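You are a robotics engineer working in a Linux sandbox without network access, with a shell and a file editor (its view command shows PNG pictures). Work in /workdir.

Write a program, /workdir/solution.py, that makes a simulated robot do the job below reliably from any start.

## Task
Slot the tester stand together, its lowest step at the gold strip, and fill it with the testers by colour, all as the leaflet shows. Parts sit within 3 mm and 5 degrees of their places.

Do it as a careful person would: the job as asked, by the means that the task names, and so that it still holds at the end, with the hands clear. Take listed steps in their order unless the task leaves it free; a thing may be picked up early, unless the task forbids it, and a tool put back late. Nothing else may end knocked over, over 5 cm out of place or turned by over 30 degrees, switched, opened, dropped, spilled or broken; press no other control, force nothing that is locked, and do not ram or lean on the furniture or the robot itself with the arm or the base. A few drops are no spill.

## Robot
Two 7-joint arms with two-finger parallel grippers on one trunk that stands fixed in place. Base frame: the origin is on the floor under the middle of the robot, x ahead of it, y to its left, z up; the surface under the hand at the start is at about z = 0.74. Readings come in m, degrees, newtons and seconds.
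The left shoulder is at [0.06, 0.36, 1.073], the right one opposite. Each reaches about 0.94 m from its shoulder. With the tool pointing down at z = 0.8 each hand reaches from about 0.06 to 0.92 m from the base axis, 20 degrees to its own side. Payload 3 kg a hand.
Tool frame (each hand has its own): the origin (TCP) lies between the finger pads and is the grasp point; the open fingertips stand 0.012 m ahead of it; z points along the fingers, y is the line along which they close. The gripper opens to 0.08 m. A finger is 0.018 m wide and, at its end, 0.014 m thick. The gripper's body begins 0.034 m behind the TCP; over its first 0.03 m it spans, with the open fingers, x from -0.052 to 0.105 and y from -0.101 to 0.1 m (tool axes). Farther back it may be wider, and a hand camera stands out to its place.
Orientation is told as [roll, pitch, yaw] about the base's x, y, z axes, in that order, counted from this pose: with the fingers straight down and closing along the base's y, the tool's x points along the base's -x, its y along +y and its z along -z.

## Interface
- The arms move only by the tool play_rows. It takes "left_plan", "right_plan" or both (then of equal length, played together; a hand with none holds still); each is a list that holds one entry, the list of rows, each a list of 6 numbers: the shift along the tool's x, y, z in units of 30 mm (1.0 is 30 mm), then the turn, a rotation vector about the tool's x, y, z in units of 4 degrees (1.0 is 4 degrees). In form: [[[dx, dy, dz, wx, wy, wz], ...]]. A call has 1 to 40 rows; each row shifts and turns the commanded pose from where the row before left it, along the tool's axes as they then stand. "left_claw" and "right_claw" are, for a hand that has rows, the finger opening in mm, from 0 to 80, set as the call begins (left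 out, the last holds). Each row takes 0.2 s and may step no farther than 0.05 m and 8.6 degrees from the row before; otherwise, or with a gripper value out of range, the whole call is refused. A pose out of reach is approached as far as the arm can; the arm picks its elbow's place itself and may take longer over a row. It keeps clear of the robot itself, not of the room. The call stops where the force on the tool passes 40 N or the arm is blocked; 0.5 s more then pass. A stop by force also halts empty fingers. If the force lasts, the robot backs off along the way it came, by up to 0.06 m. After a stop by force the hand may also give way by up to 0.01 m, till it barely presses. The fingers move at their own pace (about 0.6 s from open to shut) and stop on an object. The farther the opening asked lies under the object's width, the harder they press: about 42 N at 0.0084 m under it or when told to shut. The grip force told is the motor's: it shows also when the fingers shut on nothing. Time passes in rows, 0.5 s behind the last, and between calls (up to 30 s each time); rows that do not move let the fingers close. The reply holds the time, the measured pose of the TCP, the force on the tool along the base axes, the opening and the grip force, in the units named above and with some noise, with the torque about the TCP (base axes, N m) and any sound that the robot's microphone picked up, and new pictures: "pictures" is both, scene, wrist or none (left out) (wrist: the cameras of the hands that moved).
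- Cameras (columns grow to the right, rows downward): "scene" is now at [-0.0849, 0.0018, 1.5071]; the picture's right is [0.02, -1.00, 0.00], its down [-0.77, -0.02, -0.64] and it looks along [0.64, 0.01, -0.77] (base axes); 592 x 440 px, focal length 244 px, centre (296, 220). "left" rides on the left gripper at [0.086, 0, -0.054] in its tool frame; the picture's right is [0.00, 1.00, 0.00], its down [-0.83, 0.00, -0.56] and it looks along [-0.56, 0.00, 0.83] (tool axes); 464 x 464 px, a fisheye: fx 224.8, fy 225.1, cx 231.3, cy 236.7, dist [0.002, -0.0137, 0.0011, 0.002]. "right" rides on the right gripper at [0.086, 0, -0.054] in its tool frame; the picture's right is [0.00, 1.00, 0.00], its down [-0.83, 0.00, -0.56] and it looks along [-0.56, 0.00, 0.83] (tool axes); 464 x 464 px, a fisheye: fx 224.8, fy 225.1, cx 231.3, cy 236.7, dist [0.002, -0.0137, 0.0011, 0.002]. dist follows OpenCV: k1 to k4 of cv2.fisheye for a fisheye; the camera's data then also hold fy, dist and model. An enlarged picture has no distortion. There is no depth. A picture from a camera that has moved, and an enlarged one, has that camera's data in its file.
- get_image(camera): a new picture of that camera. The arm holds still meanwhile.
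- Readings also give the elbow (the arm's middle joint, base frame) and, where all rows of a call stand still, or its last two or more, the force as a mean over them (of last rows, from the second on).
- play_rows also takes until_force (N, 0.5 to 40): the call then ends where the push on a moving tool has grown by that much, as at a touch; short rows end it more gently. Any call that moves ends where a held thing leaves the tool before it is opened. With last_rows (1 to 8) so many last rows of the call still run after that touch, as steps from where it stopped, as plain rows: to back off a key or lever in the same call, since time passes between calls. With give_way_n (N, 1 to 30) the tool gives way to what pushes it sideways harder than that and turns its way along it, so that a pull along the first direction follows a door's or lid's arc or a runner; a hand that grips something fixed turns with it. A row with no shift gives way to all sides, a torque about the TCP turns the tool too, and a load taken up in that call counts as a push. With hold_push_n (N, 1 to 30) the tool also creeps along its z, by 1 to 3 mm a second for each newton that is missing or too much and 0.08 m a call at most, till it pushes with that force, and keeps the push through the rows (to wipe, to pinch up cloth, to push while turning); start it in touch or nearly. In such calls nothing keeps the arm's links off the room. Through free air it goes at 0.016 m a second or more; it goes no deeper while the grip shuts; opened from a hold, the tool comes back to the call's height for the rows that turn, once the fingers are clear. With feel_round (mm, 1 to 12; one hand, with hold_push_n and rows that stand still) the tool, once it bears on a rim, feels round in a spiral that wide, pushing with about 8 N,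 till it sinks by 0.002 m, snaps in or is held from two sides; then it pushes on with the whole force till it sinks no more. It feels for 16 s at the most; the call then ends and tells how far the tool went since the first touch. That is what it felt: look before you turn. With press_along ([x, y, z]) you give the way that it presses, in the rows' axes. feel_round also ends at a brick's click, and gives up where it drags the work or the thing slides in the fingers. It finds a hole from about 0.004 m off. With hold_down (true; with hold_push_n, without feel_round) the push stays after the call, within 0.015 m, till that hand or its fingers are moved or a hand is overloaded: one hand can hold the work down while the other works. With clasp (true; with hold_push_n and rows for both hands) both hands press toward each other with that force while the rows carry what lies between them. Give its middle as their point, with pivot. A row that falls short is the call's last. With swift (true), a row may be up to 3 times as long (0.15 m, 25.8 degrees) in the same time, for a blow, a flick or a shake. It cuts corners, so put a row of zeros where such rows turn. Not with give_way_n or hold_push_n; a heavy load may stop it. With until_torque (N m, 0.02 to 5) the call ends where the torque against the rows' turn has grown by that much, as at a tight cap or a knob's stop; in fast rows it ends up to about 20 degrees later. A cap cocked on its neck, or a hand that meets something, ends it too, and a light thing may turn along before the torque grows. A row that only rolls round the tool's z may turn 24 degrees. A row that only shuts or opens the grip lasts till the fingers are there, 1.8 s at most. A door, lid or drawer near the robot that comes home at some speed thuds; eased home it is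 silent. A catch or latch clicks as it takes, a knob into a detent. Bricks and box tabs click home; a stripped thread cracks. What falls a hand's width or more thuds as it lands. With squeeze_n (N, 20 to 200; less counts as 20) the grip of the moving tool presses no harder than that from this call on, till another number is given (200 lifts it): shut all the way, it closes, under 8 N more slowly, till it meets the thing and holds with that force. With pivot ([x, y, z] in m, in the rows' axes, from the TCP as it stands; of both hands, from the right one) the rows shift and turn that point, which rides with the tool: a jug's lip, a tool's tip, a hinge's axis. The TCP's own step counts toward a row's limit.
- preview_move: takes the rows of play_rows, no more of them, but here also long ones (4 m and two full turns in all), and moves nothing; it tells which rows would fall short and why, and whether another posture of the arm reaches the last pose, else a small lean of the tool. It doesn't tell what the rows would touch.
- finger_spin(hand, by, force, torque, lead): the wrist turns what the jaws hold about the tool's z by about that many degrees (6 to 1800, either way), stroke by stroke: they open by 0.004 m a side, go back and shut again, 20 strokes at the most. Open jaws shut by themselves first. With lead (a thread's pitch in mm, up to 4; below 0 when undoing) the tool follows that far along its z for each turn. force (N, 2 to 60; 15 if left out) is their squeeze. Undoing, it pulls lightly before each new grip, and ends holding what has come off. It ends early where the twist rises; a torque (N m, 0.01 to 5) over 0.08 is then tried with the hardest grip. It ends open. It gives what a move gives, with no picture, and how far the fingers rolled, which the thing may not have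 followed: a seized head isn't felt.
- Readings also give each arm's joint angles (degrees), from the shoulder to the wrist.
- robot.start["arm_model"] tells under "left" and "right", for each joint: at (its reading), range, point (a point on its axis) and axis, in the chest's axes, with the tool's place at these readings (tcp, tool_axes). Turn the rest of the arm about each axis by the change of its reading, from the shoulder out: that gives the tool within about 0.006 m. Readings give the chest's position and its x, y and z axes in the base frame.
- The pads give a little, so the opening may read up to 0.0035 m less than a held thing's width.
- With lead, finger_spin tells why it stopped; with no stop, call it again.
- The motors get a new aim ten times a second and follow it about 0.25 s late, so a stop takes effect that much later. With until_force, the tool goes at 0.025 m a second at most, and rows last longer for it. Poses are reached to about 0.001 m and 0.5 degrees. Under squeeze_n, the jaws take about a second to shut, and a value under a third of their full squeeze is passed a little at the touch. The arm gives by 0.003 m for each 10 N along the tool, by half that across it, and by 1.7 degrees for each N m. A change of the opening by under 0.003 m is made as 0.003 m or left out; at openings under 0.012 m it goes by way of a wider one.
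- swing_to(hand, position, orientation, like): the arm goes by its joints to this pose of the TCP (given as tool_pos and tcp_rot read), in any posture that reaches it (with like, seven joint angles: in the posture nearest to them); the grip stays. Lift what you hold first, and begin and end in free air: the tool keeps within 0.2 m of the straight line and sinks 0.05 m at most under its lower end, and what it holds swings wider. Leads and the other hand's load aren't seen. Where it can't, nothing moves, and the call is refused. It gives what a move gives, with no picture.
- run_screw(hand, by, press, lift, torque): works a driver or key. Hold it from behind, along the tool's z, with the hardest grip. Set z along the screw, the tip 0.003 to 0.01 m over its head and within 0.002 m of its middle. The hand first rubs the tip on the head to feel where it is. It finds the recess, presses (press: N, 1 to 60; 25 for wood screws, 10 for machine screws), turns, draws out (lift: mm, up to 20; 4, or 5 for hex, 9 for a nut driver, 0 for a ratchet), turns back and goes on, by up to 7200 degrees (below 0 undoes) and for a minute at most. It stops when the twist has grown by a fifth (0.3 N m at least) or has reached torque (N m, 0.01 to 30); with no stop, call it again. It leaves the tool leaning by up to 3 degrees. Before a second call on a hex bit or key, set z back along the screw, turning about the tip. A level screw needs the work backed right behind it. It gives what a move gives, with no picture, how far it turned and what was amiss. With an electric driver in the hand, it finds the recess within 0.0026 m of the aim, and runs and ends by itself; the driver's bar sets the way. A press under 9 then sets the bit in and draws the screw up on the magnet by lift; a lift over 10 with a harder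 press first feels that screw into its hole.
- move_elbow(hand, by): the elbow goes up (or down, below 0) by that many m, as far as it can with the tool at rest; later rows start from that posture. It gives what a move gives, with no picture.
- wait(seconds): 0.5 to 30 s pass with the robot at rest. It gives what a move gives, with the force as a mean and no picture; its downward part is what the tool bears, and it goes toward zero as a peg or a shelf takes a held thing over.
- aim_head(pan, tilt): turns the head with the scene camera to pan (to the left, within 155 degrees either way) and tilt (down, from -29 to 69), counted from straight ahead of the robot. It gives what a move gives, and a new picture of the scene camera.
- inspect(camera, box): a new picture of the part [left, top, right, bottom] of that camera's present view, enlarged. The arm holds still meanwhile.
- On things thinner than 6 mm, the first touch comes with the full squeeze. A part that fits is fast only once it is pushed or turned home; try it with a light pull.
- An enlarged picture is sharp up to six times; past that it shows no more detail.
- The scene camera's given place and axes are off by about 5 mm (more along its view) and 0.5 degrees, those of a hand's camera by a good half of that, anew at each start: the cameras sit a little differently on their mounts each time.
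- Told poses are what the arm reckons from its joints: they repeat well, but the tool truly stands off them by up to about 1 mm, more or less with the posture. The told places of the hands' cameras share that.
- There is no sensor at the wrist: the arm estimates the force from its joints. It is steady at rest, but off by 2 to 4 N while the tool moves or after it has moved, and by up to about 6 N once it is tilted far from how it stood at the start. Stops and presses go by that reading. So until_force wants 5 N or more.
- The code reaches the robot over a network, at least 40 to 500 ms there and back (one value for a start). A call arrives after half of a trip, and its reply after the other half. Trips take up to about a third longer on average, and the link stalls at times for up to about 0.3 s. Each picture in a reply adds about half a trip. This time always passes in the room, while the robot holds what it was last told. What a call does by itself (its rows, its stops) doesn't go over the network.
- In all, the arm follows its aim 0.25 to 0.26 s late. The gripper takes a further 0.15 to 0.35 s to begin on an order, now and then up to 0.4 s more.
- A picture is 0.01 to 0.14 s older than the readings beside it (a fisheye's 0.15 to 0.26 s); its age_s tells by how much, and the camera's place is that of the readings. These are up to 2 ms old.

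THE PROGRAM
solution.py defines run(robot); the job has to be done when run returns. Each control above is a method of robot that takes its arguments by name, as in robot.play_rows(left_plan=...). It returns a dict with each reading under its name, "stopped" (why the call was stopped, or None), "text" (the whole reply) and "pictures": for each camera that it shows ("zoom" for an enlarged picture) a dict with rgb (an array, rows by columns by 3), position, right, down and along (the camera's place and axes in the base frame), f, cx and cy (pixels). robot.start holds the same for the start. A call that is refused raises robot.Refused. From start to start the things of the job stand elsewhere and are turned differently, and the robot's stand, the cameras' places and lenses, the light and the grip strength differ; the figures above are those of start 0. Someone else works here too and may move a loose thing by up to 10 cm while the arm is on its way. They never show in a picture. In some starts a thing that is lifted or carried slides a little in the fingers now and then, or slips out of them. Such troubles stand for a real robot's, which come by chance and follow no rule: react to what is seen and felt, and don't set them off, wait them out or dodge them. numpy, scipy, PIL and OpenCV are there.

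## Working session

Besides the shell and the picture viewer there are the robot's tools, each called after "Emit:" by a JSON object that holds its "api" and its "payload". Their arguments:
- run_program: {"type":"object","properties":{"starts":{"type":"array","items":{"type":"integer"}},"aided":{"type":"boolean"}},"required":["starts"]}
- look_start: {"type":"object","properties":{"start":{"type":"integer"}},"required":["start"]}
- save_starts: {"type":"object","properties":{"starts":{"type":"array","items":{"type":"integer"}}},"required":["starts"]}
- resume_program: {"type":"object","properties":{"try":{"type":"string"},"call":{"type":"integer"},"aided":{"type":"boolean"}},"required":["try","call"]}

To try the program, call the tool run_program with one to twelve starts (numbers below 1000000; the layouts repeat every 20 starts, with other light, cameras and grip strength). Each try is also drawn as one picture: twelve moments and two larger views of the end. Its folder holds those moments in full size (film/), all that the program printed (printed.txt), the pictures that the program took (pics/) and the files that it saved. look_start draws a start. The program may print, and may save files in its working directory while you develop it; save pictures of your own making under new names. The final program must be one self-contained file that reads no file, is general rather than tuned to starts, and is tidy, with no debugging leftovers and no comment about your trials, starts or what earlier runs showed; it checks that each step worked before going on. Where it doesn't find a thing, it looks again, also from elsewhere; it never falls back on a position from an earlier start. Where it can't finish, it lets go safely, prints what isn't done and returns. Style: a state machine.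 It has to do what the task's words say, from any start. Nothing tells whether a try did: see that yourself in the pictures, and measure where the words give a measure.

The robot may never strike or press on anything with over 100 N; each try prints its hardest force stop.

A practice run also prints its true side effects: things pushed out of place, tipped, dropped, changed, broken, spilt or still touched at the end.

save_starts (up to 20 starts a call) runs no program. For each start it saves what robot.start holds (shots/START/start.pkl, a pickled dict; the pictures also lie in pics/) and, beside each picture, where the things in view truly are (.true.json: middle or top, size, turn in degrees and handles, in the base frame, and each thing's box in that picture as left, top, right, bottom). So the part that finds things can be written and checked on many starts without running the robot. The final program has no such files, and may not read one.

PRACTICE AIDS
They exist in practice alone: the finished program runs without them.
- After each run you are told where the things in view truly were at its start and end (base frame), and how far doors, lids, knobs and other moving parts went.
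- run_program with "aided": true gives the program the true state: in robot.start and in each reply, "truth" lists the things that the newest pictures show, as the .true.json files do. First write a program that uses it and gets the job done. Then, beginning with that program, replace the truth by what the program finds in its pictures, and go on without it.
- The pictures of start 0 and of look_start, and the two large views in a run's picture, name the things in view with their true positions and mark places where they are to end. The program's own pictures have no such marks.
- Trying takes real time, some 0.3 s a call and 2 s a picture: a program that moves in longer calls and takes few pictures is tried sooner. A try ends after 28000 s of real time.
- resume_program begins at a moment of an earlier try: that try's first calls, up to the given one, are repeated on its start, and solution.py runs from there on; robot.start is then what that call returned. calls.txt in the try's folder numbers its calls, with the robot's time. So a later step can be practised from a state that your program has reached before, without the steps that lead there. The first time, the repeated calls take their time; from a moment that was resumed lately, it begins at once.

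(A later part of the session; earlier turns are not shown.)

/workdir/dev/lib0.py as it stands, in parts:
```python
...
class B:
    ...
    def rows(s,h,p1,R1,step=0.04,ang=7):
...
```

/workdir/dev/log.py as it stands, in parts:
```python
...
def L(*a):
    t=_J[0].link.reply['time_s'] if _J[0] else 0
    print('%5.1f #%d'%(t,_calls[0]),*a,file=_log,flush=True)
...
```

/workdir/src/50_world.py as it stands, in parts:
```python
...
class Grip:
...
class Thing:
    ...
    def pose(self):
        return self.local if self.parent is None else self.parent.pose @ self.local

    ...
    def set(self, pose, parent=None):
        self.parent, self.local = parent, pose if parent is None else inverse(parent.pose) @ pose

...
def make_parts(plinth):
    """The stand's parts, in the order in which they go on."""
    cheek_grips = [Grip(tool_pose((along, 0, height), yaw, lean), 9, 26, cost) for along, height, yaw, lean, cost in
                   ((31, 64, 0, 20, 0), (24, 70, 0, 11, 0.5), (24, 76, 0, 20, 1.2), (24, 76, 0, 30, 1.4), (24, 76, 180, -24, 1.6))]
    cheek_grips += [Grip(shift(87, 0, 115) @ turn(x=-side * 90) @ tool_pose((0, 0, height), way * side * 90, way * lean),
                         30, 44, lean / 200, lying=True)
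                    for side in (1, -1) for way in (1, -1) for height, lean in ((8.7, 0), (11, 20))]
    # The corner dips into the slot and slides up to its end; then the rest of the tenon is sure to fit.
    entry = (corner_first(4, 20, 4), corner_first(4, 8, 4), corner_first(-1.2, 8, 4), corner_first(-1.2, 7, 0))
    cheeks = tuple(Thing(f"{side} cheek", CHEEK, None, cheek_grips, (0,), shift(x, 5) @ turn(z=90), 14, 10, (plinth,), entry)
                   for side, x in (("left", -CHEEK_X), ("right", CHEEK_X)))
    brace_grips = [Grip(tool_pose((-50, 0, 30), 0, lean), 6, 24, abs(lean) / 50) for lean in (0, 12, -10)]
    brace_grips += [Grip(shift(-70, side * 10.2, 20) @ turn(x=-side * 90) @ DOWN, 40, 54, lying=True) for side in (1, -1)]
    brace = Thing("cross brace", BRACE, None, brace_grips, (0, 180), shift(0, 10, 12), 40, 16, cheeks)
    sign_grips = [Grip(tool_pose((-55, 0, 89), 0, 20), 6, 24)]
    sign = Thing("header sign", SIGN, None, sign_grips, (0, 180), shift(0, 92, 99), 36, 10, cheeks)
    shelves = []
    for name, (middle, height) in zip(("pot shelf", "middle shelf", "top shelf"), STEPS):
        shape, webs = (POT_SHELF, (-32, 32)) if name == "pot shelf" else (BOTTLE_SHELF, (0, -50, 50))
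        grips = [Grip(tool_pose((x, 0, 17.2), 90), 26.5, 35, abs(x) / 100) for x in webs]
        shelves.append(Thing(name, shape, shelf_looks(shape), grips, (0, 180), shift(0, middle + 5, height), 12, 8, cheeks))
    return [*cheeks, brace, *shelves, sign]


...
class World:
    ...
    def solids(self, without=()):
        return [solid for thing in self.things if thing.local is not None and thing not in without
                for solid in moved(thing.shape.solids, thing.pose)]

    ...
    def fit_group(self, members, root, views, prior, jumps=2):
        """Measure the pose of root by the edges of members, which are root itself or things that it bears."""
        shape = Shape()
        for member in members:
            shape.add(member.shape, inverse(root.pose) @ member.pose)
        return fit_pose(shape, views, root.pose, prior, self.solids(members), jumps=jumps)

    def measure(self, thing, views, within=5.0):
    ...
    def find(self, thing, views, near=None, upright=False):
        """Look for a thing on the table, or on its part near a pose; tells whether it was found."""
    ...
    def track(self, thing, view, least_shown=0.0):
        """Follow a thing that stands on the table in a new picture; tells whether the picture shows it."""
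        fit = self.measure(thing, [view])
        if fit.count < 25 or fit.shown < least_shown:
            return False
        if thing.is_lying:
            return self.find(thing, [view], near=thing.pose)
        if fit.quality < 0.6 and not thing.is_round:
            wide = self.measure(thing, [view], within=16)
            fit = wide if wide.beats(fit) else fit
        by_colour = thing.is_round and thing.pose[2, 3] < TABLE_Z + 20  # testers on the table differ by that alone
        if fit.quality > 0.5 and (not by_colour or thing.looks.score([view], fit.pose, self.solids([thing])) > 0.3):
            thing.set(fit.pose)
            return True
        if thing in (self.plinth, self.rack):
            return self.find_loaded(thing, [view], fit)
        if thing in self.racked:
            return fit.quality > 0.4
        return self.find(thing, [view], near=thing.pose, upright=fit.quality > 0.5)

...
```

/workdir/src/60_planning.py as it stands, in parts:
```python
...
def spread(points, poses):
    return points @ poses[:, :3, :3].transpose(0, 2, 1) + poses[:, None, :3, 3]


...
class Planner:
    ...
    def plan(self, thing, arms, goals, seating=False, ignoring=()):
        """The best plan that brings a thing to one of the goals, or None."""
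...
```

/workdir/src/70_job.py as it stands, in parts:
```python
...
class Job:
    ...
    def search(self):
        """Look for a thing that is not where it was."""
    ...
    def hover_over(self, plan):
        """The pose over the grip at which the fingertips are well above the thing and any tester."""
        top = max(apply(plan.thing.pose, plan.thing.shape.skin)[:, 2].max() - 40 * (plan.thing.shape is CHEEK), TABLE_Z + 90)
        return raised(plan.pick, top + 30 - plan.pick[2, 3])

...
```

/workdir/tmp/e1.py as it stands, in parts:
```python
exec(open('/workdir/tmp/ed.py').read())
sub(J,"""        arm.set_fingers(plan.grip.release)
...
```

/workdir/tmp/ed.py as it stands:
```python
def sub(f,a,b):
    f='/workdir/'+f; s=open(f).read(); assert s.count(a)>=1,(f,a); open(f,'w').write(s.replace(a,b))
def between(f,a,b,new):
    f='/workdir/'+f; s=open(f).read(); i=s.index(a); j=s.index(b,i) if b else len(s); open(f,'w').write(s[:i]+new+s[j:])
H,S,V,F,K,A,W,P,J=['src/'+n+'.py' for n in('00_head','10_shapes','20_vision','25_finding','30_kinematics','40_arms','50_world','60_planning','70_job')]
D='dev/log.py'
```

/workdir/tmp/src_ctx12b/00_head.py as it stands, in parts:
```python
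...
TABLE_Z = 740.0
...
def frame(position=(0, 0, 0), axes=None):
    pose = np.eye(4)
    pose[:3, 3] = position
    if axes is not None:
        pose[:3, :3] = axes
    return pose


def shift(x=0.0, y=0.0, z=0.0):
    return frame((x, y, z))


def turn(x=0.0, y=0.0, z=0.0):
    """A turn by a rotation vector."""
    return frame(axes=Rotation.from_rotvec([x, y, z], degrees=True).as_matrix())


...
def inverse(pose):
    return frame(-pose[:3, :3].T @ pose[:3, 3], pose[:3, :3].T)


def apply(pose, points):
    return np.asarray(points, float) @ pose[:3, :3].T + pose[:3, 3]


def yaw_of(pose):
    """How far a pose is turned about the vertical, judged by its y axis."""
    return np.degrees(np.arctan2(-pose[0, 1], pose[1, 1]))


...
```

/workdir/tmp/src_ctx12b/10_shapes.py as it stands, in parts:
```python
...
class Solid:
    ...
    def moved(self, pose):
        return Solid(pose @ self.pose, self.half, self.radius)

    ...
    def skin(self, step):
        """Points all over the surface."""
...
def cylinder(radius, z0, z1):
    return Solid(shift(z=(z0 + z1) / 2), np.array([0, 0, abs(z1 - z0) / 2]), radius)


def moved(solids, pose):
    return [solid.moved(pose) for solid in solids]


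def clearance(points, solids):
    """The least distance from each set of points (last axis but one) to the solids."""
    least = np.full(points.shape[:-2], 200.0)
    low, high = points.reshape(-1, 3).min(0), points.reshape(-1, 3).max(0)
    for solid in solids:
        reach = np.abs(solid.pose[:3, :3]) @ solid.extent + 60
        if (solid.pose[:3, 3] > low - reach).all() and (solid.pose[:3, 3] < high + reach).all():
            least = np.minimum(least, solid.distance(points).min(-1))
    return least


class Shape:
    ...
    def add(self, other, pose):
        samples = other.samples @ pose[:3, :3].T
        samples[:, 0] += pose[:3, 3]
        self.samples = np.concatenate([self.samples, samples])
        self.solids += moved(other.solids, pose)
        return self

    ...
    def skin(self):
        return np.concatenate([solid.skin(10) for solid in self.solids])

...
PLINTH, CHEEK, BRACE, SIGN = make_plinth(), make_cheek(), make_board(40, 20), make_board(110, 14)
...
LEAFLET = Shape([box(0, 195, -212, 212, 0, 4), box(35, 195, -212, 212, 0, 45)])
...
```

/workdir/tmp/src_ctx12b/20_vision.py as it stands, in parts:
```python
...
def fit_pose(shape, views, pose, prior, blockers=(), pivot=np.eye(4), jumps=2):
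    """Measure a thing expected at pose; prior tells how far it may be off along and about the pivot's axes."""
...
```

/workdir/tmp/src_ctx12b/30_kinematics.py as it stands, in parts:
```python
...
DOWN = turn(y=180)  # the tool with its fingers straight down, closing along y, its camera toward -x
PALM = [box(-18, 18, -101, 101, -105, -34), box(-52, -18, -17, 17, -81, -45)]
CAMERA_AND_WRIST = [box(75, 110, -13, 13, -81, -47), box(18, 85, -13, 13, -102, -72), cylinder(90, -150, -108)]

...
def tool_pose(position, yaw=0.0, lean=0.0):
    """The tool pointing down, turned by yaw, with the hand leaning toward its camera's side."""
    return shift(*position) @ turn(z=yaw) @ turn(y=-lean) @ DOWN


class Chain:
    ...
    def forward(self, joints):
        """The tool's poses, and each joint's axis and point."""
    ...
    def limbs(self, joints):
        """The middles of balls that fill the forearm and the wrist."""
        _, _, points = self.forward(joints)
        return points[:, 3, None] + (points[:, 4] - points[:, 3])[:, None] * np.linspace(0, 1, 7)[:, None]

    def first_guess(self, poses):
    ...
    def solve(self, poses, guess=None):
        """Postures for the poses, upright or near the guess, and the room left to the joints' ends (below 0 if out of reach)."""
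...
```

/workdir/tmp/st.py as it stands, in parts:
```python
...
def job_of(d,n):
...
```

View /workdir/start0/pics/000_scene.png

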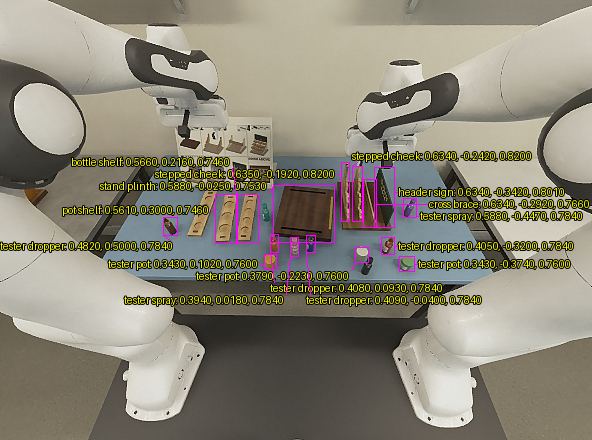

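```bash
cd /workdir; (python3 tmp/dry.py $(seq 0 2 19) > tmp/dry_a0.txt &  python3 tmp/dry.py $(seq 1 2 19) > tmp/dry_a1.txt; wait); python3 - <<'E'
exec(open('/workdir/tmp/ed.py').read())
sub(K,'''        """The middles of balls that fill the forearm and the wrist."""
        _, _, points = self.forward(joints)
        return points[:, 3, None] + (points[:, 4] - points[:, 3])[:, None] * np.linspace(0, 1, 7)[:, None]
''','''        """The middles of balls that fill the forearm, with its bulge at one side of the wrist."""
        _, axes, points = self.forward(joints)
        line = points[:, 3, None] + (points[:, 4] - points[:, 3])[:, None] * np.linspace(0, 1, 7)[:, None]
        return np.concatenate([line, line[:, -2:] + 65 * np.sign(self.axes[0, 2]) * axes[:, 5, None]], 1)
''')
sub(K,"cylinder(90, -150, -108)]","cylinder(90, -150, -108),\n                    cylinder(50, -260, -150)]")
sub(S,"@ solid.extent + 60","@ solid.extent + 100")
between(W,"    cheek_grips += [Grip(shift(87","    # The corner dips",'''    cheek_grips += [Grip(shift(87, 0, height) @ turn(x=-side * 90) @ tool_pose((0, 0, 11.6), way * side * 90, way * lean),
                         30, 44, lean / 200, lying=True)
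                    for height in (107, 126) for side in (1, -1) for way in (1, -1) for lean in (25, 45)]
''')
sub(J,'''        top = max(apply(plan.thing.pose, plan.thing.shape.skin)[:, 2].max() - 40 * (plan.thing.shape is CHEEK), TABLE_Z + 90)
''','''        thing = plan.thing
        post = 40 * (thing.shape is CHEEK and not thing.is_lying)  # the fingers go down beside it
        top = max(apply(thing.pose, thing.shape.skin)[:, 2].max() - post, TABLE_Z + 90)
''')
sub(W,'''        return fit_pose(shape, views, root.pose, prior, self.solids(members), jumps=jumps)
''','''        level = inverse(root.pose) @ shift(*root.pose[:3, 3]) @ turn(z=yaw_of(root.pose))
        return fit_pose(shape, views, root.pose, prior, self.solids(members), level, jumps)
''')
sub(W,'''        if thing.is_lying:
            return self.find(''','''        if thing.is_lying and thing.is_round:
            return self.find(''')
E
(python3 tmp/dry.py $(seq 0 2 19) > tmp/dry_b0.txt &  python3 tmp/dry.py $(seq 1 2 19) > tmp/dry_b1.txt; wait); for k in 0 1; do diff <(sed -E 's/[0-9.]+s( |$)//g' tmp/dry_a$k.txt) <(sed -E 's/[0-9.]+s( |$)//g' tmp/dry_b$k.txt); done; awk '{print $NF}' tmp/dry_a?.txt | tr '\n' ' '; echo;  awk '{print $NF}' tmp/dry_b?.txt | tr '\n' ' '
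```

```text
9c9
< 16 plinth [768.  37.] -180 table x0 404 wp [688.  37.] ASIDE(purR[ 470. -100.]) ASIDE(pinL[470.  75.]) DRAG(('left', array([-107.,  -18.]))) lefL rigR4 holdr croL1 potL midL topL heaR pinL1 purL teaL ? ? ? ? ? ? ? ? ? ? ? ? broL redR oraL1 bluL ASIDE(whiR[445. -50.]) whiL yelL greL review[] 
---
> 16 plinth [768.  37.] -180 table x0 404 wp [688.  37.] ASIDE(purR[ 445. -125.]) ASIDE(pinL[495. 575.]) DRAG(('left', array([-107.,  -18.]))) lefL rigR4 holdr croL1 potL midL topL heaR pinL1 purL teaL ? ? ? ? ? ? ? ? ? ? ? ? broL redR oraL1 bluL ASIDE(whiR[445. -50.]) whiL yelL greL review[] 
2c2
< 3 plinth [606.  54.] 82 table x0 296 wp None lefR rigR1 holdr croL potL midL1 ? ? ? ? ? ? ? ? ? ? ? ? finish['top shelf'] 
---
> 3 plinth [606.  54.] 82 table x0 296 wp None lefR rigR1 holdr croL potL ? ? ? ? ? ? midL1 ? ? ? ? ? ? ? ? ? ? ? ? finish['top shelf'] 
6c6
< 11 plinth [571.  74.] -91 table x0 280 wp None lefL rigR1 holdr croL potL midL topL heaR pinL1 purR teaL blaR broL redR oraR bluL whiR yelL greR review[] 
---
> 11 plinth [571.  74.] -91 table x0 280 wp None lefL rigR1 holdr croL potL midL topL heaR pinL1 purR teaL blaL broL redR oraR bluL whiR yelL greR review[] 
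8c8
< 15 plinth [504. -80.] 2 table x0 192 wp None lefR rigR1 holdr croL1 potL midL topL heaR pinR purL1 teaR blaR broR redR1 oraR bluR ASIDE(whiR[ 370. -525.]) whiR yelR greR review[] 
---
> 15 plinth [504. -80.] 2 table x0 192 wp None lefR rigR1 holdr croL1 potL midL topL heaR pinR purR4 teaR blaR broR redR1 oraR bluR ASIDE(whiR[ 370. -525.]) whiR yelL greR review[] 
10c10
< 19 plinth [615. -19.] -174 table x0 296 wp None lefR rigR4 holdr HO croR HO potL1 midL topL heaR pinL purL teaL blaR broL redL oraL1 bluL whiL yelL greL review[] 
---
> 19 plinth [615. -19.] -174 table x0 296 wp None lefR rigR4 holdr HO croR HO potL1 midL topL heaR pinL purL teaL blaR broL redR oraL1 bluL whiL yelL greL review[] 
8s 7s 8s 9s 8s 10s 19s 8s 32s 7s 13s 9s 9s 14s 17s 7s 9s 9s 7s 7s 
10s 10s 10s 11s 10s 13s 21s 12s 43s 10s 17s 12s 12s 17s 24s 10s 13s 11s 10s 10s 
```

```bash
cd /workdir; cat > tmp/t4.py <<'E'
exec(open('/workdir/tmp/st.py').read())
import re,os
seen=set()
for d in sorted(glob.glob('/workdir/runs/042_*')+glob.glob('/workdir/runs/033_*')+glob.glob('/workdir/runs/03[56]_*'),reverse=True):
    b=os.path.basename(d); s=int(b.split('start')[1])%20
    if s in seen: continue
    seen.add(s); jobs=sorted(int(f[-7:-4]) for f in glob.glob(d+'/job_*.pkl'))
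    J,P=job_of(b,jobs[0]); W=J.world
    if W.leaflet.local is None: print(b,'no leaflet'); continue
    solids=moved(LEAFLET.solids,W.leaflet.pose); rows=[]
    for l in open(d+'/log.txt'):
        m=re.search(r'#(\d+)\s+(play_|swing) ([lr]) \d+ (\{.*\})? ?\[([^\]]*)\] \[([^\]]*)\]',l)
        if m: rows.append((int(m[1]),m[3],frame(np.array(m[5].split(),float),Rotation.from_euler('xyz',np.array(m[6].split(),float),degrees=True).as_matrix())@DOWN))
    out=[]
    for a in J.arms:
        r=[x for x in rows if x[1]==a.side[0]]; poses=np.array([x[2] for x in r]); j,room=a.chain.solve(poses); L=a.chain.limbs(j)
        old=clearance(L[:,:7],solids)-68; new=clearance(L[:,7:],solids)-68; wr=clearance(spread(CAMERA_AND_WRIST[-1].skin(12),poses),solids)
        k=new.argmin(); out.append('%s old %.0f bulge %.0f (#%d) wrist %.0f'%(a.side,old.min(),new[k],r[k][0],wr.min()))
    print(b,out,flush=True)
E
python3 tmp/t4.py
```

```text
042_start321 ['left old 132 bulge 132 (#1) wrist 176', 'right old 132 bulge 132 (#2) wrist 200']
042_start319 ['left old 132 bulge 132 (#1) wrist 127', 'right old 132 bulge 132 (#2) wrist 137']
042_start318 ['left old 132 bulge 132 (#1) wrist 173', 'right old 132 bulge 132 (#2) wrist 200']
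042_start317 ['left old 132 bulge 132 (#1) wrist 178', 'right old 132 bulge 132 (#2) wrist 200']
042_start316 ['left old 132 bulge 132 (#1) wrist 157', 'right old 132 bulge 132 (#2) wrist 200']
042_start315 ['left old 132 bulge 132 (#1) wrist 159', 'right old 132 bulge 132 (#2) wrist 197']
042_start314 ['left old 132 bulge 132 (#1) wrist 171', 'right old 132 bulge 132 (#2) wrist 200']
042_start313 ['left old 132 bulge 132 (#1) wrist 189', 'right old 132 bulge 132 (#2) wrist 200']
042_start312 ['left old 132 bulge 132 (#1) wrist 157', 'right old 132 bulge 132 (#2) wrist 200']
042_start311 ['left old 132 bulge 132 (#1) wrist 158', 'right old 132 bulge 132 (#2) wrist 200']
042_start310 ['left old 132 bulge 132 (#1) wrist 100', 'right old 132 bulge 132 (#2) wrist 196']
042_start309 ['left old 132 bulge 132 (#1) wrist 120', 'right old 132 bulge 132 (#2) wrist 200']
036_start208 ['left old 132 bulge 132 (#1) wrist 198', 'right old 132 bulge 132 (#2) wrist 200']
036_start207 ['left old 132 bulge 132 (#1) wrist 200', 'right old 132 bulge 132 (#2) wrist 200']
035_start206 ['left old 132 bulge 132 (#1) wrist 173', 'right old 132 bulge 132 (#2) wrist 153']
035_start202 ['left old 132 bulge 132 (#1) wrist 169', 'right old 132 bulge 132 (#2) wrist 200']
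033_start305 ['left old 132 bulge 132 (#1) wrist 169', 'right old 132 bulge 132 (#2) wrist 200']
033_start304 ['left old 132 bulge 132 (#1) wrist 200', 'right old 132 bulge 132 (#2) wrist 200']
033_start303 ['left old 132 bulge 132 (#1) wrist 123', 'right old 132 bulge 132 (#2) wrist 200']
033_start300 ['left old 132 bulge 132 (#1) wrist 178', 'right old 132 bulge 132 (#2) wrist 182']
```

```bash
cd /workdir && wc -l src/*.py && cat dev/build.sh && ls runs | tail -20 && diff -rq src tmp/src_ctx12b
```

```text
    99 src/00_head.py
   233 src/10_shapes.py
   239 src/20_vision.py
   164 src/25_finding.py
    89 src/30_kinematics.py
   135 src/40_arms.py
   372 src/50_world.py
   259 src/60_planning.py
   462 src/70_job.py
  2052 total
#!/bin/bash
# usage: build.sh [extra dev files...]
cd /workdir; cat src/*.py "$@" > solution.py; python3 -c "import ast;ast.parse(open('solution.py').read())" && wc -l solution.py
042_start317
042_start318
042_start319
042_start321
043_start0
043_start11
043_start12
043_start2
043_start3
043_start4
043_start5
043_start8
044_start12
044_start14
044_start15
044_start17
044_start18
044_start19
044_start3
044_start4
Files src/10_shapes.py and tmp/src_ctx12b/10_shapes.py differ
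Files src/30_kinematics.py and tmp/src_ctx12b/30_kinematics.py differ
Files src/40_arms.py and tmp/src_ctx12b/40_arms.py differ
Files src/50_world.py and tmp/src_ctx12b/50_world.py differ
Files src/60_planning.py and tmp/src_ctx12b/60_planning.py differ
Files src/70_job.py and tmp/src_ctx12b/70_job.py differ
```

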